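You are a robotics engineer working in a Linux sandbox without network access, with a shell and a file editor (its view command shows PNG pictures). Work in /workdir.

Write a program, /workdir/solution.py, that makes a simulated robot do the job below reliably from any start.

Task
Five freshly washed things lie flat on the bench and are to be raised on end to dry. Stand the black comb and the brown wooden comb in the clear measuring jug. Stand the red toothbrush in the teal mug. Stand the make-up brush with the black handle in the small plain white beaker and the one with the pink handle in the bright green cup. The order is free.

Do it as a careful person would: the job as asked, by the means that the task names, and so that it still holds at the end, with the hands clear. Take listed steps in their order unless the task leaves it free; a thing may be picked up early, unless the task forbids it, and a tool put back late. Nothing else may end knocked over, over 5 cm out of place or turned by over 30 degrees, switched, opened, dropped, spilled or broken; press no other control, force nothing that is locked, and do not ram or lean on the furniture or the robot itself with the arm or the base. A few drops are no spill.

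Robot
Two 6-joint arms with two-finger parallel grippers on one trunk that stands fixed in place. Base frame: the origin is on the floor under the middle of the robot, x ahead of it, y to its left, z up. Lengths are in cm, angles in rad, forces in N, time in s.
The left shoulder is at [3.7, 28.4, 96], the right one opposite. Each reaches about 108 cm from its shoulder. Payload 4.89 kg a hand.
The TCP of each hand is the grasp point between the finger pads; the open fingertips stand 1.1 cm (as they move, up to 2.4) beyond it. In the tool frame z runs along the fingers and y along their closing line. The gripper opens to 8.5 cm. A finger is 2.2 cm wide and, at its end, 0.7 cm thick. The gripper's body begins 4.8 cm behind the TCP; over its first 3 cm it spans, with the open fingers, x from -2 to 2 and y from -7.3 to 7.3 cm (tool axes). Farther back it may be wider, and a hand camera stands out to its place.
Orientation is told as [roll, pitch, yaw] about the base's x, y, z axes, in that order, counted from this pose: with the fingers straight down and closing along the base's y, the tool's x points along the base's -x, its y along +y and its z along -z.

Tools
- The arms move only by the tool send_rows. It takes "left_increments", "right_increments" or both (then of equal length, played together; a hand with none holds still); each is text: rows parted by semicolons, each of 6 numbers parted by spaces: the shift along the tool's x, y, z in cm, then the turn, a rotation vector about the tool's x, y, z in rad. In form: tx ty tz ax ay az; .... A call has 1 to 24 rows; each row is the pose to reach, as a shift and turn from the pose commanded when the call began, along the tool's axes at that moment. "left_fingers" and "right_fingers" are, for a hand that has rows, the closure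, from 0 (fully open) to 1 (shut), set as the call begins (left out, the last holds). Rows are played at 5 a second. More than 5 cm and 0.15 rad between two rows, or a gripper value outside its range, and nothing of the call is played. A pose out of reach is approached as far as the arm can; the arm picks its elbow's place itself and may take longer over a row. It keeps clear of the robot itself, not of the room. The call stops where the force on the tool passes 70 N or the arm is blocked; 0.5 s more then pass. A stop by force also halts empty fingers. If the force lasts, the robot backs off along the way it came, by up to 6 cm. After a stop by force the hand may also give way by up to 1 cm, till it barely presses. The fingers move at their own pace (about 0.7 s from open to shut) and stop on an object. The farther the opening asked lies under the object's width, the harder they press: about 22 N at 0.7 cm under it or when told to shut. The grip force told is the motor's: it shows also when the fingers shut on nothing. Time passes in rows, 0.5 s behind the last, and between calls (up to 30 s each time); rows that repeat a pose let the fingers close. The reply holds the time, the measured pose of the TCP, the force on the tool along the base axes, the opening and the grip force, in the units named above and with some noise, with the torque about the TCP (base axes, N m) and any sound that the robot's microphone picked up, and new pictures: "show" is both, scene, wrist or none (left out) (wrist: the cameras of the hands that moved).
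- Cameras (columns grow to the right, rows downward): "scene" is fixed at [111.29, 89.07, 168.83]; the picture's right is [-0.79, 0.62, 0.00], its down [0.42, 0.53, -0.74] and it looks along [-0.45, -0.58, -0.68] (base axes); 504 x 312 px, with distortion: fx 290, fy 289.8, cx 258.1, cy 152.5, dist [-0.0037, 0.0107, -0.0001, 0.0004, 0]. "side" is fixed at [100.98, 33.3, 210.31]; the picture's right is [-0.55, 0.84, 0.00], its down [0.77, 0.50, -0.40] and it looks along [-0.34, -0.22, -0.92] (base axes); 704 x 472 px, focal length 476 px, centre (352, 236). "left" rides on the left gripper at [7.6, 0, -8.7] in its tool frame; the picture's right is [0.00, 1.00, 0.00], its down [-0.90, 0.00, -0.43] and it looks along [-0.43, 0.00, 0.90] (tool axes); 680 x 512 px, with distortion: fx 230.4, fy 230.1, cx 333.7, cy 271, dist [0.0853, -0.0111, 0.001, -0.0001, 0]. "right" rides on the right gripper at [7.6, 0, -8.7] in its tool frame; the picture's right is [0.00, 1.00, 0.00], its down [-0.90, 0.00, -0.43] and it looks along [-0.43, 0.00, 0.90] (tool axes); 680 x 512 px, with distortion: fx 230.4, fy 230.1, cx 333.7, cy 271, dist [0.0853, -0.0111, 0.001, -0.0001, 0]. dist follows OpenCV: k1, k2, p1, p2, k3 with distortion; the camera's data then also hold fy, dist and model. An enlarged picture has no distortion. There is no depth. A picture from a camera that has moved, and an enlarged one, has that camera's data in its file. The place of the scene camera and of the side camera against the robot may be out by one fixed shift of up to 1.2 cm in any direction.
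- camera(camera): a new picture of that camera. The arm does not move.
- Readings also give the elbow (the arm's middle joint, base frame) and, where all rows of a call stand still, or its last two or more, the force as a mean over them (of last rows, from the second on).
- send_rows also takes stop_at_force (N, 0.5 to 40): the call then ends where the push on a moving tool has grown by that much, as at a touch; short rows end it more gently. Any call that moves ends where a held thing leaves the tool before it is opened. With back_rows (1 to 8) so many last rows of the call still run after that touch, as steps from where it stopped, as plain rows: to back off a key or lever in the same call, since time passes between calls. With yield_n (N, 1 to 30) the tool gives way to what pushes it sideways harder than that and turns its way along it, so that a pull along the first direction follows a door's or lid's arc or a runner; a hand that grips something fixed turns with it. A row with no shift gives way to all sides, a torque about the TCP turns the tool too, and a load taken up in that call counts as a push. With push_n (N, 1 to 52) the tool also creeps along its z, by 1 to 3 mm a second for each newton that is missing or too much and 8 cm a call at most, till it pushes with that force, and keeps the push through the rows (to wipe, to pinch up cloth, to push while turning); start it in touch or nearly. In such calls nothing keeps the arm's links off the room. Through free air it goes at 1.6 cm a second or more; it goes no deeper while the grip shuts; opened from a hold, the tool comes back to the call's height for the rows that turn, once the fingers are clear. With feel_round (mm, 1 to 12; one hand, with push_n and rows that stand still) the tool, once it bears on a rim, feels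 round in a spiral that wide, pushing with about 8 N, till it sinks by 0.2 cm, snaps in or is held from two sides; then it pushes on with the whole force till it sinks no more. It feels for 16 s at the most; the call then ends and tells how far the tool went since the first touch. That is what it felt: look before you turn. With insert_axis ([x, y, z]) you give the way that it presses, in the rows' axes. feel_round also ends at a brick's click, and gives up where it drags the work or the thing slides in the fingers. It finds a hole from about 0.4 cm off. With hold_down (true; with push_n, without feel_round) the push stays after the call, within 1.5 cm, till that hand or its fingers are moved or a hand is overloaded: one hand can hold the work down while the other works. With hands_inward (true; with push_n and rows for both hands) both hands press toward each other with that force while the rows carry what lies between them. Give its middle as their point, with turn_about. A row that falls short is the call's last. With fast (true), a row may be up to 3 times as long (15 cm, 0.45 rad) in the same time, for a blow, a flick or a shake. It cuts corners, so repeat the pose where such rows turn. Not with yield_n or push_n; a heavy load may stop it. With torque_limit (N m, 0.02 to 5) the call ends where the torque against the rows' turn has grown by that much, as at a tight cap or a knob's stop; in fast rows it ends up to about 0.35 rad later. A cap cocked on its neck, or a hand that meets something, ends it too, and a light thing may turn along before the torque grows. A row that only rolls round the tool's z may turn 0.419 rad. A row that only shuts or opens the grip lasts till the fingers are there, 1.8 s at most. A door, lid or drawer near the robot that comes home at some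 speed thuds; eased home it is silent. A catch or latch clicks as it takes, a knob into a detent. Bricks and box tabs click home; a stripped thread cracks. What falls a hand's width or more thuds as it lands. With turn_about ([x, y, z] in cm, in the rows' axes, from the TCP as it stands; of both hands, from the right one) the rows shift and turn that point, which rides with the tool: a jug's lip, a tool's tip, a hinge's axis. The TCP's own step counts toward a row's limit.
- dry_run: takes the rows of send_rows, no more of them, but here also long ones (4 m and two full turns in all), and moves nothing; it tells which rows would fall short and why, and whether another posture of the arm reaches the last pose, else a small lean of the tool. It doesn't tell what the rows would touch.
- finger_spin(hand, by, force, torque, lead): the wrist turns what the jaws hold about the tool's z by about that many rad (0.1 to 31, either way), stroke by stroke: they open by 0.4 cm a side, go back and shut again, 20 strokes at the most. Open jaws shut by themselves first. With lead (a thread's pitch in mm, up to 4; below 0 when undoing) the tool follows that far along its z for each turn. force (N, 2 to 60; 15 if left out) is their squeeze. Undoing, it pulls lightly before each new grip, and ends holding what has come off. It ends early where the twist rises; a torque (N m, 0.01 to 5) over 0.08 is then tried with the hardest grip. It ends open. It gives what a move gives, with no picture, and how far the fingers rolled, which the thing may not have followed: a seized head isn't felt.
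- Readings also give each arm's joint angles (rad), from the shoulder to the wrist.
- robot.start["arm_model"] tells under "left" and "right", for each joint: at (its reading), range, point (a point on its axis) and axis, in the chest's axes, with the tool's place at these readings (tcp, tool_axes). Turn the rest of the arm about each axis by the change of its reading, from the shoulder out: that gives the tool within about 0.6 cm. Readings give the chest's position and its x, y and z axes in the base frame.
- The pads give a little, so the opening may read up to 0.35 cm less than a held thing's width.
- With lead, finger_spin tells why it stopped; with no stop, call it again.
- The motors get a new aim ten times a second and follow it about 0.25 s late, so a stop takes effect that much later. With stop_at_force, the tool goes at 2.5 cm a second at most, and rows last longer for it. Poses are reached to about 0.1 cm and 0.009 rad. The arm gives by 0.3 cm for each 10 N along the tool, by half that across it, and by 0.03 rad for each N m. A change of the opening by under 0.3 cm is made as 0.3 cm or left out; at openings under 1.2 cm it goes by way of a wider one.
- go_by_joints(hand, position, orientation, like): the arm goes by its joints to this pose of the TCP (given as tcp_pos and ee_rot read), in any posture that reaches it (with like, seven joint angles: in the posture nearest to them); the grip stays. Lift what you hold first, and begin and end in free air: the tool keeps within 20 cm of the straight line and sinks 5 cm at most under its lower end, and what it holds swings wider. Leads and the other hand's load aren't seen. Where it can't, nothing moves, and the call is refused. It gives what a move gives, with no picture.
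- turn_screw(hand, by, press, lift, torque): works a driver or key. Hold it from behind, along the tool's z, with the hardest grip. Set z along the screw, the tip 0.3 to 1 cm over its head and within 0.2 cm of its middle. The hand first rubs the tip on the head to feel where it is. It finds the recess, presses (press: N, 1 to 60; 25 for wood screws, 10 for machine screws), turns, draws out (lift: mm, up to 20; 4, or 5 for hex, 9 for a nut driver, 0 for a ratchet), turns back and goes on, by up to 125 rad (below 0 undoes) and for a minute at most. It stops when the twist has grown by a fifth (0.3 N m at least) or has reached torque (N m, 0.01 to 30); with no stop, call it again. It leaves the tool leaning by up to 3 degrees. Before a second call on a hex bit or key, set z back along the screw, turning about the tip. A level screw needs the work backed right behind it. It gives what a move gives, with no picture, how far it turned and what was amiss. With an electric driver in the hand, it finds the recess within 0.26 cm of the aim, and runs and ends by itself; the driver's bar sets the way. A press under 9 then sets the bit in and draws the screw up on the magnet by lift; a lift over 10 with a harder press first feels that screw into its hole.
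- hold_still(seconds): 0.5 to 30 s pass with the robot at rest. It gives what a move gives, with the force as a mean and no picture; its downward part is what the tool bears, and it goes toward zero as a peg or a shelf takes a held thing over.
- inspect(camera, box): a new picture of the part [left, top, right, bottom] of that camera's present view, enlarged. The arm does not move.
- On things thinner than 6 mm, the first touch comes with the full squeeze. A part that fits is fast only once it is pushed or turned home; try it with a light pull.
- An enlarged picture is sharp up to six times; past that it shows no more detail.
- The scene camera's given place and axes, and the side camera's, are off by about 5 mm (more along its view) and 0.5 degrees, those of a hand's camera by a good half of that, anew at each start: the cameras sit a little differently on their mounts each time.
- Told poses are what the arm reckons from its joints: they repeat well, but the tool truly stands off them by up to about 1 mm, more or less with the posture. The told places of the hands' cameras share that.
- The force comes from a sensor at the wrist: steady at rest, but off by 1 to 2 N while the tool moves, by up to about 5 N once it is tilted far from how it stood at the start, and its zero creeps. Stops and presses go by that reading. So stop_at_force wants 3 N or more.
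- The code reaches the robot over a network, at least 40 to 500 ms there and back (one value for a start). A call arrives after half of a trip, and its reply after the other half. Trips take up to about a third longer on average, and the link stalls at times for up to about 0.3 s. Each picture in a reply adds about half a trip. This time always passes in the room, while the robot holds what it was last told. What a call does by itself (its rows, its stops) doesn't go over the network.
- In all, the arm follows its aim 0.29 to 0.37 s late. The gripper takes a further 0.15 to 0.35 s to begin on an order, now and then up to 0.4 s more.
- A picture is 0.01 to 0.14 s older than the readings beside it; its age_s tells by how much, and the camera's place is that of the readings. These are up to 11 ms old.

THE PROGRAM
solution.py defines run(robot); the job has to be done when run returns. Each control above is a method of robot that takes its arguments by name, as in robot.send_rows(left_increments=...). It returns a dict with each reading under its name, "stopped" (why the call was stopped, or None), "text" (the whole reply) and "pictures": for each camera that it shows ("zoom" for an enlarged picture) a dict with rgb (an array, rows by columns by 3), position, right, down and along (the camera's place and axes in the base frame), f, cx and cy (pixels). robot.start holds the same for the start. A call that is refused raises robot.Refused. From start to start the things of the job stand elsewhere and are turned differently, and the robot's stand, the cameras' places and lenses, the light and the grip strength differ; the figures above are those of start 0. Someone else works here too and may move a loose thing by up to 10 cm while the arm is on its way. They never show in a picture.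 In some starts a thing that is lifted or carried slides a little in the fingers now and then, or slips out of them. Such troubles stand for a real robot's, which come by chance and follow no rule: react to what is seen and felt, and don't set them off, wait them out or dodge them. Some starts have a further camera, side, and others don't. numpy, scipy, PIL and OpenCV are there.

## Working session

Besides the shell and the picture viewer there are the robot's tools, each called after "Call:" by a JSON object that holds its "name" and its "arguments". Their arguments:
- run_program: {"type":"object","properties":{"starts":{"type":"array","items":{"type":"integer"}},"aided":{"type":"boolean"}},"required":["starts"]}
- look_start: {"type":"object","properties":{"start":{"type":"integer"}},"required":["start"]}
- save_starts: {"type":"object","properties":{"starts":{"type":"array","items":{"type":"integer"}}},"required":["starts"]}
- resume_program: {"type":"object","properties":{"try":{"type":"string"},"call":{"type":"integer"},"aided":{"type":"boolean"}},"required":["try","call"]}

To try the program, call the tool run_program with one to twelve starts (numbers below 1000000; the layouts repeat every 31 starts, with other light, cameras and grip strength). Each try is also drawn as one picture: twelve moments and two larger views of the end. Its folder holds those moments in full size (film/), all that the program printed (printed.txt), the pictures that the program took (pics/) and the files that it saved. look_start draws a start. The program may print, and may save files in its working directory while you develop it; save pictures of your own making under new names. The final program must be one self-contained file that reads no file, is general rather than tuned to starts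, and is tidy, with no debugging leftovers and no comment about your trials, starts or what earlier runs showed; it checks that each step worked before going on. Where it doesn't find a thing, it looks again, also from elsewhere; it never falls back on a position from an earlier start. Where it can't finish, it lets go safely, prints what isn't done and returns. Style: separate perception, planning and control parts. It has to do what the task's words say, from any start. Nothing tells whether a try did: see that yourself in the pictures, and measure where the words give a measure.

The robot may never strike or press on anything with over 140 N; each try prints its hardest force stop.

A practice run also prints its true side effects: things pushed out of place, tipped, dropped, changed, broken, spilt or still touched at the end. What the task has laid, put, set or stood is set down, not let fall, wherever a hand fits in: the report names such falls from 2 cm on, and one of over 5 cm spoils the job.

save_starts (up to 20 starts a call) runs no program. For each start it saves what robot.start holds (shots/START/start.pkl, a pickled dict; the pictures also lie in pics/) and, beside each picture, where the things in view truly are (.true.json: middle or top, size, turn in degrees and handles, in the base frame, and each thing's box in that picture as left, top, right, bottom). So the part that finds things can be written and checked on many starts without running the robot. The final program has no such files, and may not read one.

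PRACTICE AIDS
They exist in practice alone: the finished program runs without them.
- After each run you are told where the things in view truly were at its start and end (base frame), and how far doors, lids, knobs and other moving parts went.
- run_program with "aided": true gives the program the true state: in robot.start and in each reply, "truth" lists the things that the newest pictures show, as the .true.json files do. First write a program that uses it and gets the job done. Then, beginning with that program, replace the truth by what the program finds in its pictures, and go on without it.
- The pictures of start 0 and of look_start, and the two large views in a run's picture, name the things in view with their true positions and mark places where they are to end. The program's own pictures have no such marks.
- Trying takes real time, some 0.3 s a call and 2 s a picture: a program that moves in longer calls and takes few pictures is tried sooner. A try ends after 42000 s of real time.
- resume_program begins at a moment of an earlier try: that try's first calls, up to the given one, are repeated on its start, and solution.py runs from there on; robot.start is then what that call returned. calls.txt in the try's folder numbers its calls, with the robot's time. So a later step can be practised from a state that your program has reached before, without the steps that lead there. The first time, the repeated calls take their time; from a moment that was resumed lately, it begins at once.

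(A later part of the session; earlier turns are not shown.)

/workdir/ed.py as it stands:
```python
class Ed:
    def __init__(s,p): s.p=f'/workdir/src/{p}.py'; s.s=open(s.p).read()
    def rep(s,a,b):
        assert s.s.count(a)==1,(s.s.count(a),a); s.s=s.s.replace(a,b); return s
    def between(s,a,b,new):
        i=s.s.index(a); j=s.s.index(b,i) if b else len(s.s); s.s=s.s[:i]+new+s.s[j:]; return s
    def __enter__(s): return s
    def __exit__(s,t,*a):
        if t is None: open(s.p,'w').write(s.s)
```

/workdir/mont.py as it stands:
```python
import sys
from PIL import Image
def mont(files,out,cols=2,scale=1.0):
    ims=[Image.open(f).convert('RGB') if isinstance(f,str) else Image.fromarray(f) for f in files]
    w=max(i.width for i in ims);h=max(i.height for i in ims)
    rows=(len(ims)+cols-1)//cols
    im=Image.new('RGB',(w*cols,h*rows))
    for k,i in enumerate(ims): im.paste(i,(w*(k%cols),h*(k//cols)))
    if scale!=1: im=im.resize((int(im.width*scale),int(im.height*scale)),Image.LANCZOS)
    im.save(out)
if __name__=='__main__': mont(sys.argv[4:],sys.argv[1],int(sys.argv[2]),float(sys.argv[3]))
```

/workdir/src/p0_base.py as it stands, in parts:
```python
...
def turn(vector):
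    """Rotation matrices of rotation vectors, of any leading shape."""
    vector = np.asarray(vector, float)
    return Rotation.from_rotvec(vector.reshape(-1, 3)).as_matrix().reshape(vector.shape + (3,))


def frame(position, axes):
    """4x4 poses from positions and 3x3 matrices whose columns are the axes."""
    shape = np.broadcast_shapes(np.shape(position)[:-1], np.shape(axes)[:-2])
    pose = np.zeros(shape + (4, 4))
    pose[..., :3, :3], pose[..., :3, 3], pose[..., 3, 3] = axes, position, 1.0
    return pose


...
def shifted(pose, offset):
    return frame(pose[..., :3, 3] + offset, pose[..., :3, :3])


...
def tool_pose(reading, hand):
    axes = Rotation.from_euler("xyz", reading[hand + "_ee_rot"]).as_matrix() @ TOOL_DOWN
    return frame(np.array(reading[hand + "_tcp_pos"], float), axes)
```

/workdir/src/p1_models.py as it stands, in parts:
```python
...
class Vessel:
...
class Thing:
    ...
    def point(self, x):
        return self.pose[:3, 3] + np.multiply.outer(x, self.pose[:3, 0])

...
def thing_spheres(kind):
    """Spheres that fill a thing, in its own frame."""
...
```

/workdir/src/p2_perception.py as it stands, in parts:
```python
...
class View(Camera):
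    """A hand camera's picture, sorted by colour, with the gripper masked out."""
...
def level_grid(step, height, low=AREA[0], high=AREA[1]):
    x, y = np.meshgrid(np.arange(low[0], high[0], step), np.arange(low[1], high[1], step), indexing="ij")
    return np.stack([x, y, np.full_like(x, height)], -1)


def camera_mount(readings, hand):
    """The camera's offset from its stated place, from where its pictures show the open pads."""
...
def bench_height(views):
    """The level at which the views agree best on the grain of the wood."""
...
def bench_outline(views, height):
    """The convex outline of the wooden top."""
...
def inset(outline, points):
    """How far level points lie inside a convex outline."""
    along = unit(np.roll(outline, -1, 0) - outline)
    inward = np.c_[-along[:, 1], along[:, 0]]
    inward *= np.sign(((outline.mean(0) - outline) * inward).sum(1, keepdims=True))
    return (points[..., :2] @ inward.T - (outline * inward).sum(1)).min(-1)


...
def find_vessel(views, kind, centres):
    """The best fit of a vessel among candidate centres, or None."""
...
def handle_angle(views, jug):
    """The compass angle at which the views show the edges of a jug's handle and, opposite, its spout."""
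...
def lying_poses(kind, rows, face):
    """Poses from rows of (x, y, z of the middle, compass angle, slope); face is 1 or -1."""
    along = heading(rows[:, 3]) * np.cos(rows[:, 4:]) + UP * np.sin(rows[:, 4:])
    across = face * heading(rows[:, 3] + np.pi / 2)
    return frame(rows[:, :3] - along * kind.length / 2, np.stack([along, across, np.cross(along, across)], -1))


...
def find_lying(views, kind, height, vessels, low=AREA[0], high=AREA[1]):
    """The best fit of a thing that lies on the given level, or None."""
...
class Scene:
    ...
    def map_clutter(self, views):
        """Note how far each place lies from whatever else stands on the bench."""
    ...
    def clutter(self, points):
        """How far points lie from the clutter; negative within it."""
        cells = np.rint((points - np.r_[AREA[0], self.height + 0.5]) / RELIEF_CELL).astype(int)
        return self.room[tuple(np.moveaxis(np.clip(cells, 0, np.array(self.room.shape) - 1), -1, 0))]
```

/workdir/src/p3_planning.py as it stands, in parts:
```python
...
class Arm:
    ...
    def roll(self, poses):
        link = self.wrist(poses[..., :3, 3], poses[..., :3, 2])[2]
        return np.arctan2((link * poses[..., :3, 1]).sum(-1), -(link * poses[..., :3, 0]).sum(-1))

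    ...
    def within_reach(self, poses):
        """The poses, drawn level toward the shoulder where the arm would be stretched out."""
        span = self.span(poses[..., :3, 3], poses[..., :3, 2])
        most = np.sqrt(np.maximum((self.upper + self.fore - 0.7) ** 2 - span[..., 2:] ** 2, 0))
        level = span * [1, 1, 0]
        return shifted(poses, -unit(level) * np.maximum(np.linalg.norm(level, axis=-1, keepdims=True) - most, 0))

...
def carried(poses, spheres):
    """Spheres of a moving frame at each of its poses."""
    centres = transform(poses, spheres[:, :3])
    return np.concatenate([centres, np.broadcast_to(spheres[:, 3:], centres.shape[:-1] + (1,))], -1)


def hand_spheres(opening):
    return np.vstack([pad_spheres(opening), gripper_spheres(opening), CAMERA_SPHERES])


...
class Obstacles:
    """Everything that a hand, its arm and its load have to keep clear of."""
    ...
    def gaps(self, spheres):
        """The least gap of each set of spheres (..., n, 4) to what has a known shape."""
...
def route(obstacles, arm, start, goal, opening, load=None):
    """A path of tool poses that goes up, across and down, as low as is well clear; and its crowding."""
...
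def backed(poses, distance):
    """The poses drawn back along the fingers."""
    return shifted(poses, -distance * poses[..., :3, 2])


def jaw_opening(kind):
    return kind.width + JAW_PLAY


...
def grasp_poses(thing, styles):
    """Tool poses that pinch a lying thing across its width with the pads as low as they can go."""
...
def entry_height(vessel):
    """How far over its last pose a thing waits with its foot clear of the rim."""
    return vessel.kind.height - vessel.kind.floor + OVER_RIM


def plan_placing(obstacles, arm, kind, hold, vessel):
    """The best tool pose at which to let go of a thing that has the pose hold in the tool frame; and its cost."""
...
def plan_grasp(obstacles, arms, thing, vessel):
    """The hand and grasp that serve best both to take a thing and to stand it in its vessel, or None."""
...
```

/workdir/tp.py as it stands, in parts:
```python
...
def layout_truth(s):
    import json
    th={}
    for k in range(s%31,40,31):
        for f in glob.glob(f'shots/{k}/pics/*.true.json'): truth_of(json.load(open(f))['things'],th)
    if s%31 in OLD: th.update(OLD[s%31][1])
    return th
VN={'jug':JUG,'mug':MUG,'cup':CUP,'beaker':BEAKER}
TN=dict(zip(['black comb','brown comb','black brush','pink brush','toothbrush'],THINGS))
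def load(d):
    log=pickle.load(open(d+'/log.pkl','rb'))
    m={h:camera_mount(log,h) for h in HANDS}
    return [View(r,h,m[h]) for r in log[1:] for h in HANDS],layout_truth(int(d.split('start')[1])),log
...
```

View /tmp/a.png

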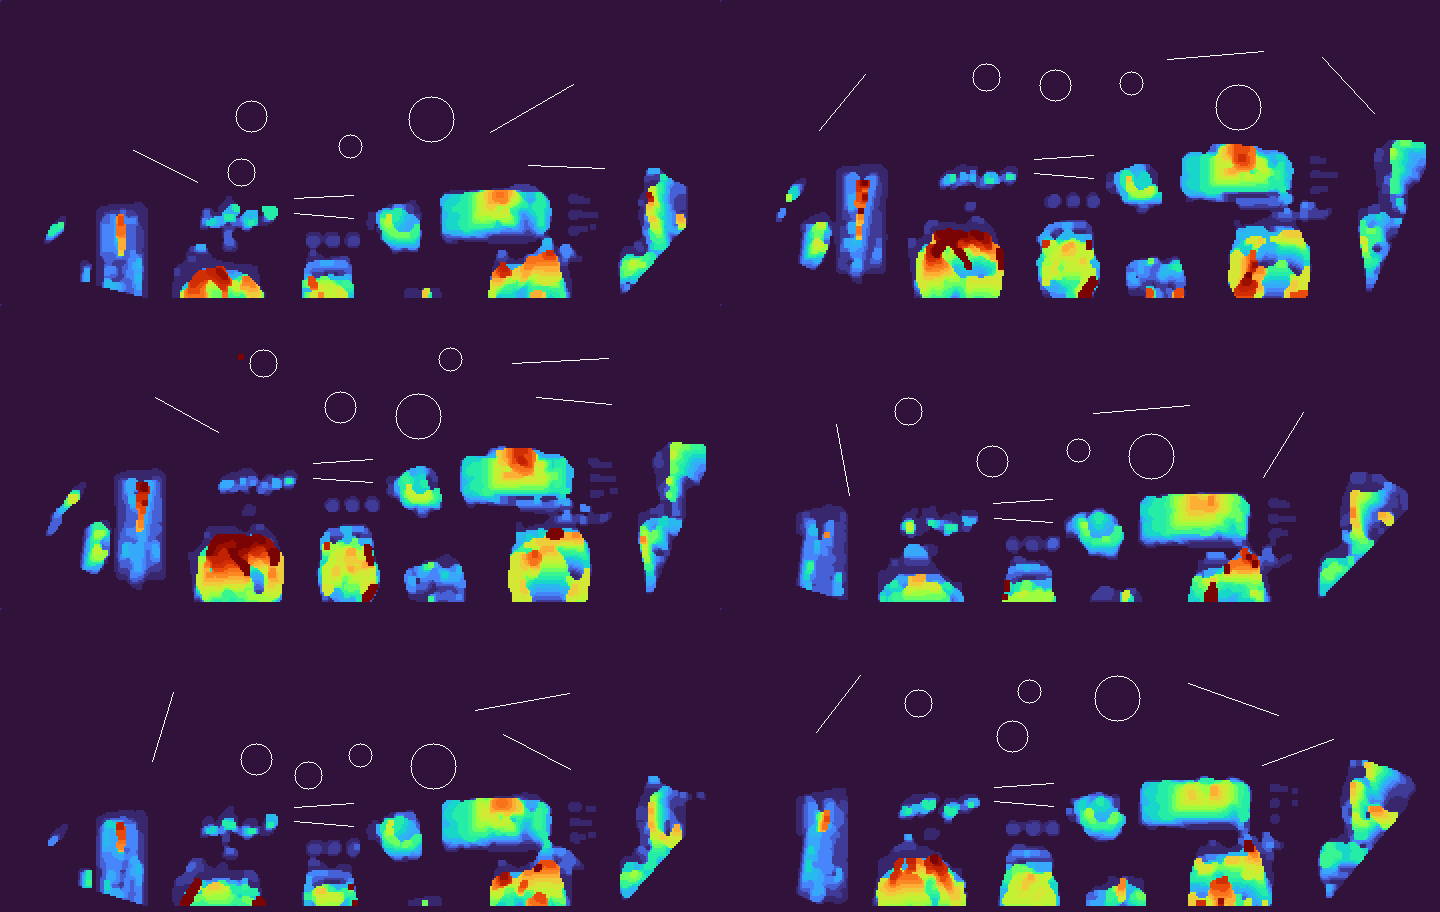

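```bash
cd /workdir && python3 - <<'E'
from ed import Ed
with Ed('p2_perception') as e:
    e.rep("vessel.kind.rim + 0.5][None]","vessel.kind.rim + 2.0][None]")
    e.rep("""        tops = 1.15 * ndimage.grey_opening(tops, 3)
""","""        tops = ndimage.grey_opening(tops, 3)
        labels, count = ndimage.label(tops > 1.5)
        for label in range(1, count + 1):       # plain faces seem higher in their middles than they are
            blob = labels == label
            tops[blob] = 1.15 * np.minimum(tops[blob], np.percentile(tops[blob], 65))
""")
E
python3 t4.py >/dev/null
cat > t5.py <<'E'
exec(open('t4.py').read().split("if __name__=='__main__':\n    ims")[0])
def true_scene(s):
    th=layout_truth(s)
    h,ol,room=pickle.load(open('runs/005_start38/clutter.pkl','rb'))
    off=np.rint((th['black brush']['xy']-layout_truth(7)['black brush']['xy'])*2).astype(int)
    sc=Scene(86.,ol);sc.room=np.roll(room.astype(float),tuple(off),(0,1));sc.room[:off[0]]=9
    for n,k in VN.items():
        if n in th: sc.vessels[k]=Vessel(k,np.r_[th[n]['xy'],86],th[n]['yaw'])
    for n,k in TN.items():
        sc.things[k]=Thing(k,lying_poses(k,np.array([[*th[n]['xy'],86+k.level,th[n]['yaw'],k.slope]]),1)[0],1,86.)
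    return sc
start=pickle.load(open('shots/0/start.pkl','rb'));arms={h:Arm(start,h) for h in HANDS}
if __name__=='__main__':
  for s in (map(int,sys.argv[1:]) if sys.argv[1:] else range(31)):
    sc=true_scene(s);out=f'{s:2d}';t=time.time()
    for k in [THINGS[i] for i in (2,3,4,0,1)]:
        if k.vessel not in sc.vessels: out+=' | -';continue
        ob=Obstacles(sc,k);th=sc.things[k];v=sc.vessels[k.vessel]
        p=plan_grasp({h:ob for h in HANDS},arms,th,v)
        if p is None: out+=' | NONE';continue
        T=grasp_poses(th,p.style[None])[0];hold=np.linalg.inv(T)@th.pose
        P,c=plan_placing(ob,arms[p.hand],k,hold,v);sc.things[k]=Thing(k,P@hold)
        d=np.degrees;g=lambda X:ob.gaps(carried(X,hand_spheres(jaw_opening(k))))
        out+=f' | {p.hand[0]} {p.style[0]:.0f} a{d(p.style[1]):.0f} r{d(p.style[2]):.0f}{"B" if p.style[3] else ""} {p.cost-c:.0f}+{c:.0f} l{d(np.arccos((P@hold)[2,0])):.0f} g{g(T):.1f}/{g(P):.1f}'
    print(out,f'{time.time()-t:.0f}s')
E
python3 t5.py
```

```text
 0 | r 10 a28 r6 4+3 l14 g1.1/1.4 | r 10 a28 r0 1+3 l14 g5.0/2.1 | r 13 a28 r0 1+2 l14 g5.0/2.4 | l 17 a28 r0 0+2 l20 g5.0/2.0 | l 18 a28 r0 1+4 l8 g5.0/2.5 3s
 1 | r 10 a28 r6 4+3 l14 g1.1/1.4 | r 10 a28 r6 2+3 l14 g5.0/2.1 | r 13 a28 r0 1+2 l14 g3.7/2.4 | l 17 a28 r0 0+2 l20 g5.0/2.0 | l 20 a28 r0 0+5 l8 g5.0/2.9 3s
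 2 | r 10 a28 r6 4+3 l14 g1.1/1.4 | r 10 a28 r0 1+3 l14 g5.0/2.1 | r 13 a28 r0 0+2 l14 g5.0/2.4 | l 17 a20 r0 2+3 l20 g3.8/1.9 | l 20 a28 r0 0+4 l8 g5.0/3.1 4s
 3 | r 10 a28 r-6 6+3 l14 g0.6/1.4 | r 10 a28 r0 1+3 l14 g2.5/2.1 | r 13 a28 r0 0+2 l14 g5.0/2.4 | l 17 a28 r0 1+2 l20 g2.1/2.0 | l 20 a28 r0 0+4 l8 g5.0/3.6 4s
 4 | r 10 a28 r-6 6+3 l14 g0.6/1.4 | r 10 a28 r0 1+3 l14 g3.8/2.1 | r 13 a28 r0 0+2 l14 g5.0/2.4 | l 17 a28 r0 0+2 l20 g5.0/2.0 | l 20 a28 r0 0+5 l8 g5.0/2.9 4s
 5 | r 10 a28 r6 4+4 l14 g1.1/1.4 | r 10 a28 r0 1+3 l14 g5.0/2.1 | r 13 a28 r0 0+2 l14 g5.0/2.4 | l 17 a28 r0 0+2 l20 g5.0/2.0 | l 18 a28 r0 1+4 l8 g4.4/1.9 3s
 6 | r 10 a28 r6 4+3 l14 g1.1/1.4 | r 10 a28 r0 1+3 l14 g5.0/2.1 | r 13 a36 r-6 2+2 l14 g1.5/2.4 | l 17 a20 r0 1+3 l20 g5.0/1.9 | l 20 a28 r0 0+4 l8 g5.0/2.9 4s
 7 | r 10 a28 r6 4+3 l14 g1.1/1.4 | r 10 a28 r0 1+3 l14 g5.0/2.1 | r 13 a28 r0B 3+2 l14 g5.0/2.4 | l 17 a28 r0 1+2 l20 g5.0/2.0 | l 20 a28 r0 0+3 l8 g3.9/3.2 4s
 8 | r 10 a28 r6 4+3 l14 g1.1/1.4 | r 10 a28 r0 1+3 l14 g5.0/2.1 | r 13 a28 r0 0+2 l14 g5.0/2.4 | l 17 a28 r0 0+2 l20 g5.0/2.0 | r 20 a28 r0 1+5 l8 g2.9/2.5 3s
 9 | r 10 a28 r6 27+3 l14 g-0.6/1.4 | r 10 a36 r0 4+2 l14 g1.2/2.1 | r 13 a28 r0 0+2 l14 g5.0/2.4 | l 17 a28 r0 1+2 l20 g2.8/2.0 | l 20 a28 r0 0+5 l8 g5.0/4.4 3s
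10 | r 10 a28 r6 4+3 l14 g1.1/1.4 | r 10 a28 r0 1+3 l14 g5.0/2.1 | r 13 a28 r0 0+2 l14 g5.0/2.4 | l 17 a28 r0 0+2 l20 g4.3/2.0 | l 20 a28 r0 0+3 l8 g5.0/3.2 3s
11 | r 10 a28 r6 4+3 l14 g1.1/1.4 | r 10 a28 r0 1+3 l14 g5.0/2.1 | r 13 a28 r0 0+2 l14 g5.0/2.4 | l 17 a28 r0 1+2 l20 g5.0/2.0 | r 20 a28 r0 1+3 l8 g5.0/3.2 3s
12 | r 10 a28 r6 4+3 l14 g1.1/1.4 | r 10 a28 r0 1+3 l14 g5.0/2.1 | r 13 a28 r0 0+2 l14 g5.0/2.4 | l 17 a28 r0 0+2 l20 g5.0/2.0 | l 20 a28 r0 0+5 l8 g5.0/2.9 4s
13 | r 10 a20 r0 6+4 l14 g0.6/1.2 | r 10 a28 r6 2+3 l14 g2.9/2.1 | r 13 a28 r0 0+2 l14 g5.0/2.4 | l 17 a28 r0 0+2 l20 g5.0/2.0 | r 18 a28 r0 1+5 l8 g2.3/2.9 3s
14 | r 10 a44 r-6 14+3 l14 g0.1/1.4 | r 10 a36 r6 3+2 l14 g1.6/2.1 | r 13 a20 r0 1+3 l20 g5.0/2.0 | l 17 a28 r0 0+2 l20 g5.0/2.0 | l 20 a28 r0 0+5 l8 g5.0/3.2 3s
15 | r 10 a28 r6 4+3 l14 g1.1/1.4 | r 10 a28 r0 1+3 l14 g5.0/2.1 | r 13 a28 r0 1+2 l14 g5.0/2.4 | l 17 a28 r0 1+2 l20 g5.0/2.0 | l 20 a36 r0 1+4 l8 g5.0/3.4 4s
16 | r 10 a28 r6 4+3 l14 g1.1/1.4 | r 10 a28 r0 1+3 l14 g5.0/2.1 | r 13 a28 r0 2+2 l14 g5.0/2.4 | l 16 a28 r0 33+3 l14 g5.0/1.7 | l 20 a28 r0 0+3 l14 g5.0/2.5 3s
17 | r 10 a20 r6 4+4 l14 g1.1/1.3 | r 10 a28 r0 1+3 l14 g5.0/2.1 | r 13 a28 r0 0+2 l14 g5.0/2.4 | l 17 a20 r0 1+3 l20 g5.0/1.9 | l 20 a28 r0 0+4 l8 g5.0/2.9 3s
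18 | r 10 a28 r6 4+3 l14 g1.1/1.4 | r 10 a28 r0 1+3 l14 g5.0/2.1 | r 13 a20 r0 1+3 l20 g3.0/2.0 | l 16 a12 r0 2+4 l20 g1.6/1.4 | l 20 a28 r0 0+5 l8 g5.0/2.0 4s
19 | r 10 a28 r6 4+3 l14 g1.1/1.4 | r 10 a28 r0 1+3 l14 g5.0/2.1 | r 13 a28 r0 0+2 l14 g5.0/2.4 | l 17 a28 r0 1+2 l20 g2.8/2.0 | l 20 a28 r0 0+4 l8 g5.0/3.6 3s
20 | r 10 a28 r-18 12+5 l14 g0.4/1.0 | r 10 a28 r-6 2+3 l14 g2.1/2.1 | r 13 a28 r0 0+2 l14 g5.0/2.4 | r 17 a28 r0 1+2 l20 g2.7/2.0 | l 20 a28 r0 0+5 l8 g5.0/2.9 3s
21 | r 10 a28 r6 4+3 l14 g1.1/1.4 | r 10 a28 r0 1+3 l14 g5.0/2.1 | r 13 a28 r0 1+2 l14 g5.0/2.4 | l 17 a0 r0B 6+9 l26 g1.1/0.6 | l 20 a28 r0 0+4 l8 g5.0/3.1 3s
22 | r 10 a20 r0 7+4 l14 g0.6/1.2 | r 10 a36 r6 2+2 l14 g2.4/2.1 | r 13 a20 r0 1+3 l20 g3.6/2.0 | l 16 a20 r0 13+4 l20 g1.9/1.4 | l 20 a28 r0 0+3 l8 g5.0/3.2 2s
23 | r 10 a28 r6 4+3 l14 g1.1/1.4 | r 10 a28 r0 1+3 l14 g5.0/2.1 | r 13 a28 r0 0+2 l14 g4.8/2.4 | l 17 a28 r0 1+2 l20 g2.9/2.0 | r 20 a28 r0 1+3 l8 g2.6/3.2 4s
24 | r 10 a28 r6 4+4 l14 g1.1/1.4 | r 10 a28 r6 2+3 l14 g5.0/2.1 | r 13 a28 r0 1+2 l14 g5.0/2.4 | l 16 a20 r0 13+4 l20 g5.0/1.4 | l 20 a28 r0 0+5 l8 g5.0/2.0 3s
25 | r 10 a28 r6 4+3 l14 g1.1/1.4 | r 10 a36 r6 2+2 l14 g5.0/2.1 | r 13 a28 r0 1+2 l14 g5.0/2.4 | l 17 a28 r0 1+2 l20 g5.0/2.0 | l 20 a28 r0 0+3 l8 g5.0/3.2 3s
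26 | r 10 a44 r-6 14+3 l14 g0.1/1.4 | r 10 a36 r0 3+2 l14 g2.0/2.1 | r 13 a28 r0B 3+2 l14 g5.0/2.4 | l 17 a28 r0 0+2 l20 g3.7/2.0 | l 20 a28 r0 0+5 l8 g5.0/4.4 3s
27 | r 10 a28 r6 4+3 l14 g1.1/1.4 | r 10 a28 r0 1+3 l14 g5.0/2.1 | r 13 a28 r0 0+2 l14 g5.0/2.4 | l 16 a12 r0 7+4 l20 g5.0/1.4 | l 20 a28 r0 0+5 l8 g5.0/2.0 4s
28 | r 10 a28 r6 4+3 l14 g1.1/1.4 | r 10 a28 r6 2+3 l14 g5.0/2.1 | r 13 a28 r0 0+2 l14 g5.0/2.4 | l 17 a28 r0 1+2 l20 g2.9/2.0 | l 20 a28 r0 0+5 l8 g5.0/2.0 3s
29 | r 10 a28 r6 4+3 l14 g1.1/1.4 | r 10 a28 r0 1+3 l14 g5.0/2.1 | r 13 a28 r0 0+2 l14 g5.0/2.4 | l 16 a20 r0 1+4 l20 g5.0/1.4 | r 18 a20 r0 1+6 l8 g2.9/2.8 3s
30 | r 10 a28 r6 4+3 l14 g1.1/1.4 | r 10 a28 r0 1+3 l14 g5.0/2.1 | r 13 a28 r0B 3+2 l14 g5.0/2.4 | l 17 a28 r0 1+2 l20 g5.0/2.0 | l 20 a28 r0 0+4 l8 g5.0/3.6 4s
```

```bash
cd /workdir && cat > src/p4_control.py <<'E'

# ======================================================================================
# Control
# ======================================================================================

MOST_ROWS = 24
SETTLING_ROWS = 2
TURN_PER_CM = 0.03          # a turn of this many rad takes as long as a shift of 1 cm
FREE, LADEN, CAREFUL, CREEP = 3.4, 2.2, 0.5, 0.08   # paces, in cm per row
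BUMP, TOUCH = 7.0, 4.0      # forces that end a careful move and a feeling move


def paced(path, pace):
    """A path's poses, one for each row of the given pace, with a gentle start and end."""
    turns = Rotation.from_matrix(path[:, :3, :3])
    steps = np.maximum(np.linalg.norm(np.diff(path[:, :3, 3], axis=0), axis=1),
                       (turns[:-1].inv() * turns[1:]).magnitude() / TURN_PER_CM)
    marks = np.r_[0, np.cumsum(steps + 1e-6)]
    weights = np.r_[0.5, np.ones(int(marks[-1] / pace)), 0.5]
    at = np.minimum(marks[-1] * np.cumsum(weights) / weights.sum(), marks[-1])
    positions = np.stack([np.interp(at, marks, path[:, axis, 3]) for axis in range(3)], -1)
    return frame(positions, Slerp(marks, turns)(at).as_matrix())


class Hands:
    """Plays paths of tool poses on the robot and keeps its newest reading."""

    def __init__(self, robot):
        self.robot, self.reading = robot, robot.start

    def pose(self, hand):
        return tool_pose(self.reading, hand)

    def opening(self, hand):
        return float(np.clip(self.reading[hand + "_grip_width"], 0, JAW_MAX))

    def picture(self, hand):
        self.reading = self.robot.camera(camera=hand)
        return self.reading

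    def play(self, poses, **options):
        for hand, path in poses.items():
            local = np.linalg.inv(self.pose(hand)) @ path
            rows = np.c_[local[:, :3, 3], Rotation.from_matrix(local[:, :3, :3]).as_rotvec()]
            options[hand + "_increments"] = "; ".join(" ".join(f"{value:.4f}" for value in row) for row in rows)
        self.reading = self.robot.send_rows(**options)

    def follow(self, paths, pace, **options):
        """Move hands through their poses, together; tell whether they got through without a stop."""
        paths = {hand: paced(np.array([self.pose(hand), *path]), pace) for hand, path in paths.items()}
        count = max(map(len, paths.values()))
        for rows in np.array_split(np.arange(count), -(-count // (MOST_ROWS - SETTLING_ROWS))):
            rows = np.r_[rows, [rows[-1]] * SETTLING_ROWS]
            self.play({hand: path[np.minimum(rows, len(path) - 1)] for hand, path in paths.items()}, **options)
            if self.reading["stopped"] or any(self.distance(hand, path[min(rows[-1], len(path) - 1)]) > 1.5
                                              for hand, path in paths.items()):
                return False
        return True

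    def distance(self, hand, pose):
        return float(np.linalg.norm(self.pose(hand)[:3, 3] - pose[:3, 3]))

    def move(self, hand, pose, pace, **options):
        return self.follow({hand: [pose]}, pace, **options)

    def set_jaws(self, hand, opening):
        self.play({hand: np.array([self.pose(hand)] * 5)}, **{hand + "_fingers": 1 - opening / JAW_MAX})
E
cat > src/p5_job.py <<'E'

# ======================================================================================
# The job
# ======================================================================================

def look_pose(x, y, z, tilt=0.0, yaw=0.0):
    return frame([x, y, z], turn([0, -tilt, 0]) @ turn(yaw * UP) @ TOOL_DOWN)


SURVEY = (
    {"left": look_pose(68, 10, 120), "right": look_pose(68, -62, 120)},
    {"left": look_pose(68, 36, 120), "right": look_pose(68, -36, 120)},
    {"left": look_pose(68, 62, 120), "right": look_pose(68, -10, 120)},
    {"left": look_pose(89, 52, 116, 0.35, -1.57), "right": look_pose(86, -11, 116, 0.4, 1.57)},
    {"left": look_pose(87, 15, 116, 0.4, -1.57), "right": look_pose(89, -48, 116, 0.35, 1.57)},
)
PARKED = {"left": look_pose(55, 58, 122), "right": look_pose(55, -58, 122)}


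class Job:
    def __init__(self, robot):
        self.hands = Hands(robot)
        self.arms = {hand: Arm(robot.start, hand) for hand in HANDS}
        shots = {hand: [] for hand in HANDS}
        for poses in SURVEY:
            self.hands.follow({hand: [pose] for hand, pose in poses.items()}, FREE, show="wrist")
            for hand in HANDS:
                shots[hand].append(self.hands.reading)
        self.mounts = {hand: camera_mount([robot.start] + shots[hand], hand) for hand in HANDS}
        views = [View(reading, hand, self.mounts[hand]) for hand in HANDS for reading in shots[hand]]
        z = bench_height(views)
        sc = self.scene = Scene(z, bench_outline(views, z))
        g = level_grid(.8, z).reshape(-1, 3); g = g[inset(sc.outline, g) > 1]
        for k in VESSELS: sc.vessels[k] = find_vessel(views, k, g)
        sc.vessels[JUG].handle = handle_angle(views, sc.vessels[JUG])
        for k in THINGS: sc.things[k] = find_lying(views, k, z, sc.vessels.values())
        sc.map_clutter(views)
        self.hands.follow({hand: [PARKED[hand]] for hand in HANDS}, FREE)

    def look(self, hand, tag):
        r = self.hands.picture(hand)
        note(tag, hand=hand, scene=replace(self.scene, room=None, things=dict(self.scene.things), vessels=dict(self.scene.vessels)), kind=self.kind, hold=self.hold)
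        return View(r, hand, self.mounts[hand])

    def travel(self, hand, goal, pace, but=None, load=None):
        path, crowd = route(Obstacles(self.scene, but), self.arms[hand], self.hands.pose(hand), goal, self.hands.opening(hand), load)
        ok = self.hands.follow({hand: path}, pace)
        if not ok or crowd > 1: print('  travel', ok, round(crowd, 1), self.hands.reading['stopped'])
        return ok

    def stand(self, kind):
        H, sc = self.hands, self.scene
        self.kind, self.hold = kind, None
        ob = Obstacles(sc, kind)
        vessel = sc.vessels[kind.vessel]
        for _ in range(3):
            thing = sc.things[kind]
            plan = plan_grasp({h: ob for h in HANDS}, self.arms, thing, vessel)
            if plan is None: print('no plan'); return
            hand = plan.hand; arm = self.arms[hand]
            other = HANDS[1 - HANDS.index(hand)]
            if H.distance(other, PARKED[other]) > 2: self.travel(other, PARKED[other], FREE)
            T = grasp_poses(thing, plan.style[None])[0]
            H.set_jaws(hand, jaw_opening(kind))
            self.travel(hand, arm.within_reach(backed(T, HOVER)), FREE)
            view = self.look(hand, 'hover')
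            c = thing.point(kind.length / 2)[:2]
            seen = find_lying([view], kind, sc.height, sc.vessels.values(), c - 22, c + 22)
            moved = np.linalg.norm(seen.point(plan.style[0]) - thing.point(plan.style[0]))
            print(kind.name, hand, plan.style.round(2), 'cost %.0f seen %.2f moved %.2f' % (plan.cost, seen.score, moved))
            sc.things[kind] = seen
            if moved < 1: break
        thing = seen
        T = grasp_poses(thing, plan.style[None])[0]
        H.move(hand, backed(T, 3), LADEN)
        H.move(hand, shifted(T, 0.9 * UP), CAREFUL, stop_at_force=BUMP)
        self.look(hand, 'low')
        free = H.move(hand, shifted(T, -0.5 * UP), CREEP, stop_at_force=TOUCH)
        dz = H.pose(hand)[2, 3] - T[2, 3]; f0 = H.reading[hand + '_ft_force']
        H.move(hand, shifted(H.pose(hand), 0.12 * UP), CREEP)
        H.set_jaws(hand, 0)
        print('  touch', not free, 'dz %.2f z %.2f' % (dz, sc.height), f0, 'grip', H.opening(hand), H.reading[hand + '_grasp_force'], H.reading[hand + '_ft_force'])
        self.hold = hold = np.linalg.inv(H.pose(hand)) @ thing.pose
        H.move(hand, shifted(H.pose(hand), 1.5 * UP), CAREFUL)
        ok = H.move(hand, arm.within_reach(shifted(H.pose(hand), 5 * UP)), LADEN)
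        self.look(hand, 'lifted')
        if H.opening(hand) < kind.width - 0.45: print('  lost', H.opening(hand), ok); del sc.things[kind]; return
        P, cost = plan_placing(ob, arm, kind, hold, vessel)
        self.travel(hand, shifted(P, entry_height(vessel) * UP), LADEN, kind, carried(hold, thing_spheres(kind)))
        view = self.look(hand, 'over')
        if H.opening(hand) < kind.width - 0.45: print('  lost', H.opening(hand)); del sc.things[kind]; return
        ok = H.move(hand, P, CAREFUL, stop_at_force=TOUCH)
        self.look(hand, 'down')
        print('  down', ok, H.opening(hand), H.reading['stopped'])
        sc.things[kind] = Thing(kind, H.pose(hand) @ hold)
        H.set_jaws(hand, jaw_opening(kind))
        H.move(hand, backed(P, 3), CAREFUL)
        H.move(hand, backed(P, HOVER), LADEN)
        self.look(hand, 'back')


def run(robot):
    job = Job(robot)
    for i in (2, 3, 4, 0, 1):
        job.stand(THINGS[i])
    for hand in HANDS:
        job.travel(hand, PARKED[hand], FREE)
        job.hands.set_jaws(hand, JAW_MAX)
    for poses in SURVEY:
        job.hands.follow({hand: [pose] for hand, pose in poses.items()}, FREE, show="wrist")
        note('final')
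E
cat > devlog.py <<'E'
# appended to the development build: records the replies, and strips the truth from what the program sees
import pickle as _pickle
_LOG=[]
def _plain(v):
    if isinstance(v,(ThingKind,VesselKind)): return v.name
    if isinstance(v,(Thing,Vessel,Scene)): return {k:_plain(x) for k,x in v.__dict__.items() if k!='room'}
    if isinstance(v,dict): return {_plain(k):_plain(x) for k,x in v.items()}
    return v
def note(tag,**kw): _LOG[-1].setdefault('notes',[]).append((tag,_plain(kw)))
class _Spy:
    def __init__(s,r): s.r=r; s.start=r.start; s.Refused=r.Refused; _LOG.append(dict(r.start))
    def __getattr__(s,n):
        def f(**kw):
            out=getattr(s.r,n)(**kw); rec=dict(out); rec['call']=(n,{k:v for k,v in kw.items() if 'increments' not in k}); _LOG.append(rec); return out
        return f
_run=run
def run(robot):
    try: _run(_Spy(robot))
    finally:
        import cv2
        for r in _LOG:
            r['pictures']={k:{**p,'rgb':cv2.imencode('.png',p['rgb'])[1]} for k,p in (r.get('pictures') or {}).items() if k in('left','right','zoom')}
        _pickle.dump(_LOG,open('log2.pkl','wb'))
E
cat > build.py <<'E'
import sys,glob,re
s='\n'.join(open(f).read() for f in sorted(glob.glob('/workdir/src/p*.py')))
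if 'final' in sys.argv:
    s=''.join(l for l in s.splitlines(True) if not l.rstrip().endswith('#DEV'))
else: s+='\n'+open('/workdir/devlog.py').read()
open('/workdir/solution.py','w').write(s); compile(s,'s','exec'); print(len(s.splitlines()),'lines')
E
python3 build.py
```

```text
1178 lines
```

Call:
{"name": "run_program", "arguments": {"starts": [0], "aided": true}}

```text
start 0: the program crashed; ended at 47 s after 9 calls; force stops 0; side effects: none; picture: runs/006_start0/film.png
truly, at the start (base frame, cm): toothbrush middle [69.8, -64.9, 86.7], turned 176.0 degrees; tooth mug top [69.7, -36.4, 86.5], turned -16.0 degrees; comb middle [72.5, 65.1, 86.2], turned 72.0 degrees; bench jug top [73.7, 22.8, 86.4], turned -173.0 degrees; comb middle [67.7, 38.8, 86.2], turned -176.0 degrees; make-up brush middle [86.3, -6.0, 87.0], turned -86.0 degrees; rinse beaker top [63.6, 5.0, 86.5], turned 62.0 degrees; make-up brush middle [91.2, -6.0, 87.0], turned -95.0 degrees; soda cup top [65.4, -22.1, 86.5], turned 88.0 degrees; bench jug middle [72.3, 22.6, 93.2], turned -173.0 degrees; rinsing beaker middle [63.6, 5.0, 90.0], turned 62.0 degrees; weighing cup middle [65.4, -22.1, 89.8], turned 88.0 degrees; tooth mug middle [69.7, -36.4, 91.0], turned -16.0 degrees; ultraviolet steriliser box start button middle [87.8, 25.9, 91.2], slid to -0.0 (shut 0.0, open 0.3); brush washer pad middle [92.0, 13.0, 89.3], turned to 0.0 degrees (shut 0.0, open 360.0); ultraviolet steriliser box lid middle [89.9, 39.0, 91.7], turned to -0.0 degrees (shut 0.0, open 100.0)
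truly, at the end (base frame, cm): toothbrush middle [69.8, -64.9, 86.7], turned 176.0 degrees; tooth mug top [69.7, -36.4, 86.5], turned -16.0 degrees; comb middle [72.5, 65.1, 86.2], turned 72.0 degrees; bench jug top [73.7, 22.8, 86.4], turned -173.0 degrees; comb middle [67.7, 38.8, 86.2], turned -176.0 degrees; make-up brush middle [86.3, -6.0, 87.0], turned -86.0 degrees; rinse beaker top [63.6, 5.0, 86.5], turned 62.0 degrees; make-up brush middle [91.2, -6.0, 87.0], turned -95.0 degrees; soda cup top [65.4, -22.1, 86.5], turned 88.0 degrees; heated roller middle [90.0, -19.5, 89.0], turned -90.0 degrees; heated roller middle [91.2, -24.7, 89.0], turned -90.0 degrees; wax block middle [97.0, -9.0, 86.7], turned -50.0 degrees; wax block middle [97.0, -4.0, 86.7], turned -70.0 degrees; heated roller middle [90.0, -29.9, 89.0], turned -90.0 degrees; teaspoon middle [98.0, -25.0, 86.7], turned -86.0 degrees; wax warmer dial middle [104.8, -7.8, 90.6], turned to 0.0 degrees (shut 0.0, open 180.0)
truly, parts that move: ultraviolet steriliser box start button slides from 0 (shut) to 3 (open) mm: -0 at the start, -0 to -0 on the way, -0 at the end; brush washer pad turns from 0 (shut) to 360 (open) degrees: 0 at the start, 0 to 0 on the way, 0 at the end; ultraviolet steriliser box lid turns from 0 (shut) to 100 (open) degrees: -0 at the start, -0 to -0 on the way, -0 at the end; electric toothbrush power button slides from 0 (shut) to 3 (open) mm: -0 at the start, -0 to -0 on the way, -0 at the end; brush washer switch slides from 0 (shut) to 18 (open) mm: 0 at the start, 0 to 0 on the way, 0 at the end; wax warmer dial turns from 0 (shut) to 180 (open) degrees: 0 at the start, 0 to 0 on the way, 0 at the end
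Traceback (most recent call last):
  File "solution.py", line 1173, in run
    try: _run(_Spy(robot))
         ~~~~^^^^^^^^^^^^^
  File "solution.py", line 1148, in run
    job.stand(THINGS[i])
    ~~~~~~~~~^^^^^^^^^^^
  File "solution.py", line 1109, in stand
    view = self.look(hand, 'hover')
  File "solution.py", line 1086, in look
    return View(r, hand, self.mounts[hand])
  File "solution.py", line 335, in __init__
    picture, self.tool = reading["pictures"][hand], tool_pose(reading, hand)
                                                    ~~~~~~~~~^^^^^^^^^^^^^^^
  File "solution.py", line 64, in tool_pose
    axes = Rotation.from_euler("xyz", reading[hand + "_ee_rot"]).as_matrix() @ TOOL_DOWN
                                      ~~~~~~~^^^^^^^^^^^^^^^^^^
KeyError: 'right_ee_rot'
```

```bash
cd /workdir && python3 - <<'E'
from ed import Ed
with Ed('p4_control') as e:
    e.rep("""        self.reading = self.robot.camera(camera=hand)
""","""        self.play({hand: self.pose(hand)[None]}, show="wrist")
""")
E
python3 build.py
```

```text
1178 lines
```

Call:
{"name": "run_program", "arguments": {"starts": [0], "aided": true}}

```text
start 0: the program ran to its end; ended at 381 s after 128 calls; force stops 0; side effects: none; picture: runs/007_start0/film.png
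truly, at the start (base frame, cm): toothbrush middle [69.8, -64.9, 86.7], turned 176.0 degrees; tooth mug top [69.7, -36.4, 86.5], turned -16.0 degrees; comb middle [72.5, 65.1, 86.2], turned 72.0 degrees; bench jug top [73.7, 22.8, 86.4], turned -173.0 degrees; comb middle [67.7, 38.8, 86.2], turned -176.0 degrees; make-up brush middle [86.3, -6.0, 87.0], turned -86.0 degrees; rinse beaker top [63.6, 5.0, 86.5], turned 62.0 degrees; make-up brush middle [91.2, -6.0, 87.0], turned -95.0 degrees; soda cup top [65.4, -22.1, 86.5], turned 88.0 degrees; bench jug middle [72.3, 22.6, 93.2], turned -173.0 degrees; rinsing beaker middle [63.6, 5.0, 90.0], turned 62.0 degrees; weighing cup middle [65.4, -22.1, 89.8], turned 88.0 degrees; tooth mug middle [69.7, -36.4, 91.0], turned -16.0 degrees; ultraviolet steriliser box start button middle [87.8, 25.9, 91.2], slid to -0.0 (shut 0.0, open 0.3); brush washer pad middle [92.0, 13.0, 89.3], turned to 0.0 degrees (shut 0.0, open 360.0); ultraviolet steriliser box lid middle [89.9, 39.0, 91.7], turned to -0.0 degrees (shut 0.0, open 100.0)
truly, at the end (base frame, cm): toothbrush middle [71.4, -37.0, 94.8], turned -19.0 degrees; tooth mug top [69.7, -36.4, 86.5], turned -16.0 degrees; comb middle [73.5, 21.8, 94.4], turned 90.0 degrees; bench jug top [73.7, 22.8, 86.4], turned -173.0 degrees; comb middle [75.7, 24.3, 96.5], turned -132.0 degrees; make-up brush middle [64.7, 5.7, 93.3], turned 28.0 degrees; rinse beaker top [63.6, 5.0, 86.5], turned 63.0 degrees; make-up brush middle [67.1, -21.8, 92.7], turned 10.0 degrees; soda cup top [65.5, -22.1, 86.5], turned 88.0 degrees; ultraviolet steriliser box start button middle [87.8, 25.9, 91.2], slid to -0.0 (shut 0.0, open 0.3); brush washer pad middle [92.0, 13.0, 89.3], turned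 to 0.0 degrees (shut 0.0, open 360.0); toothbrush head middle [93.8, -73.0, 104.9], turned -90.0 degrees; bench jug middle [72.3, 22.6, 93.2], turned -173.0 degrees; brush washer switch middle [90.8, 6.1, 89.3], slid to 0.0 (shut 0.0, open 1.8); brush washer middle [92.0, 11.4, 89.8], turned -90.0 degrees; heated roller middle [91.2, -35.1, 89.0], turned -90.0 degrees
truly, parts that move: ultraviolet steriliser box start button slides from 0 (shut) to 3 (open) mm: -0 at the start, -0 to -0 on the way, -0 at the end; brush washer pad turns from 0 (shut) to 360 (open) degrees: 0 at the start, 0 to 0 on the way, 0 at the end; ultraviolet steriliser box lid turns from 0 (shut) to 100 (open) degrees: -0 at the start, -0 to -0 on the way, -0 at the end; electric toothbrush power button slides from 0 (shut) to 3 (open) mm: -0 at the start, -0 to -0 on the way, -0 at the end; brush washer switch slides from 0 (shut) to 18 (open) mm: 0 at the start, 0 to 0 on the way, 0 at the end; wax warmer dial turns from 0 (shut) to 180 (open) degrees: 0 at the start, 0 to 0 on the way, 0 at the end; bench third top drawer slides from 0 (shut) to 400 (open) mm: 0 at the start, 0 to 0 on the way, 0 at the end; straightener arm turns from 0 (shut) to 9 (open) degrees: 9 at the start, 9 to 9 on the way, 9 at the end
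black make-up brush right [9.9  0.49 0.1  0.  ] cost 8 seen 0.89 moved 0.14
  touch True dz 0.08 z 85.75 [-0.6, -1.1, 0.5] grip 1.56 22.0 [-0.9, -1.3, -0.2]
  down True 1.56 None
pink make-up brush right [9.9  0.49 0.   0.  ] cost 4 seen 0.90 moved 0.15
  touch True dz 0.07 z 85.75 [-0.7, -1.1, 0.1] grip 1.56 21.4 [-0.7, -1.8, -0.7]
  down True 1.52 None
red toothbrush right [13.    0.49  0.    0.  ] cost 3 seen 0.85 moved 0.30
  touch True dz 0.15 z 85.75 [-1.7, -0.5, -1.1] grip 0.59 21.2 [-1.6, 0.0, -2.1]
  down True 0.59 None
black comb left [17.2   0.49  0.    0.  ] cost 3 seen 0.98 moved 0.08
  touch True dz 0.06 z 85.75 [-1.2, -1.1, 2.1] grip 2.81 22.1 [-0.7, -0.7, 4.4]
  down False 2.81 None
brown comb left [18.5   0.35  0.    0.  ] cost 7 seen 0.98 moved 0.24
  touch True dz 0.03 z 85.75 [-1.0, -0.2, 1.7] grip 2.81 21.8 [-0.6, -0.2, 2.8]
  down True 2.81 None
```

View /workdir/runs/007_start0/film.png

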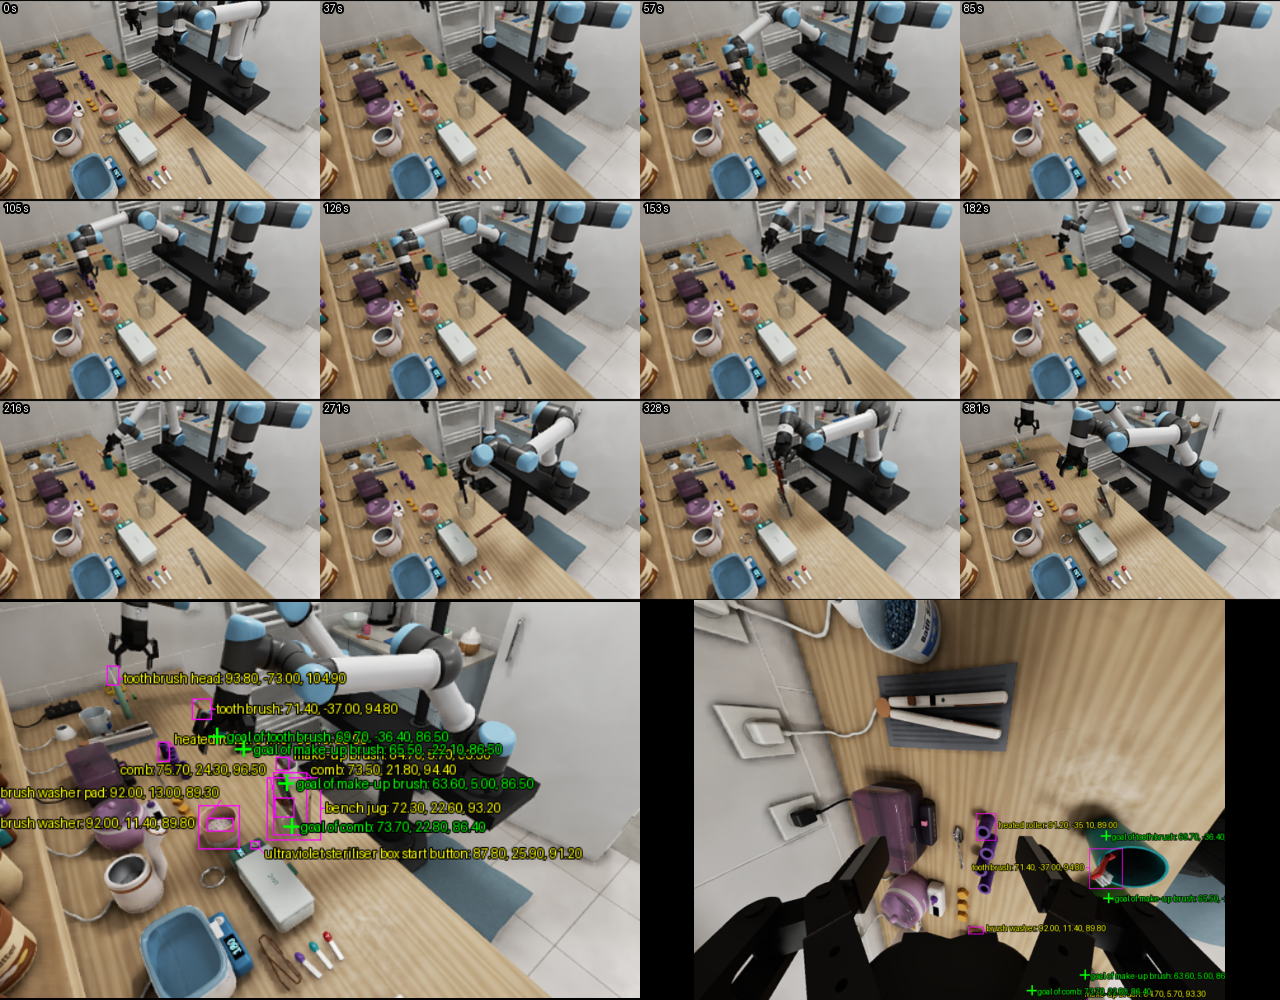

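```bash
cd /workdir
cat > lg.py <<'E'
import pickle,glob,cv2,numpy as np,sys,time
from mont import mont
for f in('p0_base','p1_models','p2_perception','p3_planning'): exec(open(f'/workdir/src/{f}.py').read())
KN={k.name:k for k in THINGS+VESSELS}
def logof(d):
    log=pickle.load(open(d+'/log2.pkl','rb'))
    for r in log:
        for p in r['pictures'].values(): p['rgb']=cv2.imdecode(p['rgb'],cv2.IMREAD_COLOR)
    return log
def notes(log,*tags): return [(r,t,n) for r in log for t,n in r.get('notes',[]) if not tags or t in tags]
def mounts(log):
    return {h:camera_mount([r for r in log if h in r['pictures'] and r[h+'_grip_width']>8.4][:6],h) for h in HANDS}
def thing_of(d): return Thing(**{**d,'kind':KN[d['kind']]})
def vessel_of(d): return Vessel(**{**d,'kind':KN[d['kind']]})
E
python3 - <<'E'
exec(open('/workdir/lg.py').read())
log=logof('/workdir/runs/007_start0')
mont([r['pictures'][n['hand']]['rgb'] for r,t,n in notes(log,'low','lifted','over','back')],'/tmp/a.png',4,0.7)
print([ (r['stopped']) for r in log if r.get('stopped')])
r=notes(log,'lifted')[0][0];print(r['truth'][:3])
E
```

```text
["stopped in row 16 (right hand): the force on the tool changed by as much as was asked; the commanded pose now lies on the row's line, as far along as the tool got", "stopped in row 17 (right hand): the force on the tool changed by as much as was asked; the commanded pose now lies on the row's line, as far along as the tool got", "stopped in row 14 (right hand): the force on the tool changed by as much as was asked; the commanded pose now lies on the row's line, as far along as the tool got", "stopped in row 15 (left hand): the force on the tool changed by as much as was asked; the commanded pose now lies on the row's line, as far along as the tool got", "stopped in row 18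 (left hand): the force on the tool changed by as much as was asked; the commanded pose now lies on the row's line, as far along as the tool got", "stopped in row 15 (left hand): the force on the tool changed by as much as was asked; the commanded pose now lies on the row's line, as far along as the tool got"]
[{'name': 'toothbrush', 'centre': [69.8, -64.9, 86.7], 'size': [18.0, 1.4, 1.5], 'yaw': 176.0, 'tilt': 0, 'foot_top_z': [86.0, 87.5]}, {'name': 'tooth mug', 'top': [69.7, -36.4, 86.5], 'size': [4.0, 4.0], 'yaw': -16.0}, {'name': 'comb', 'centre': [72.5, 65.1, 86.2], 'size': [19.0, 2.8, 0.5], 'yaw': 72.0, 'tilt': 0, 'foot_top_z': [86.0, 86.5]}]
```

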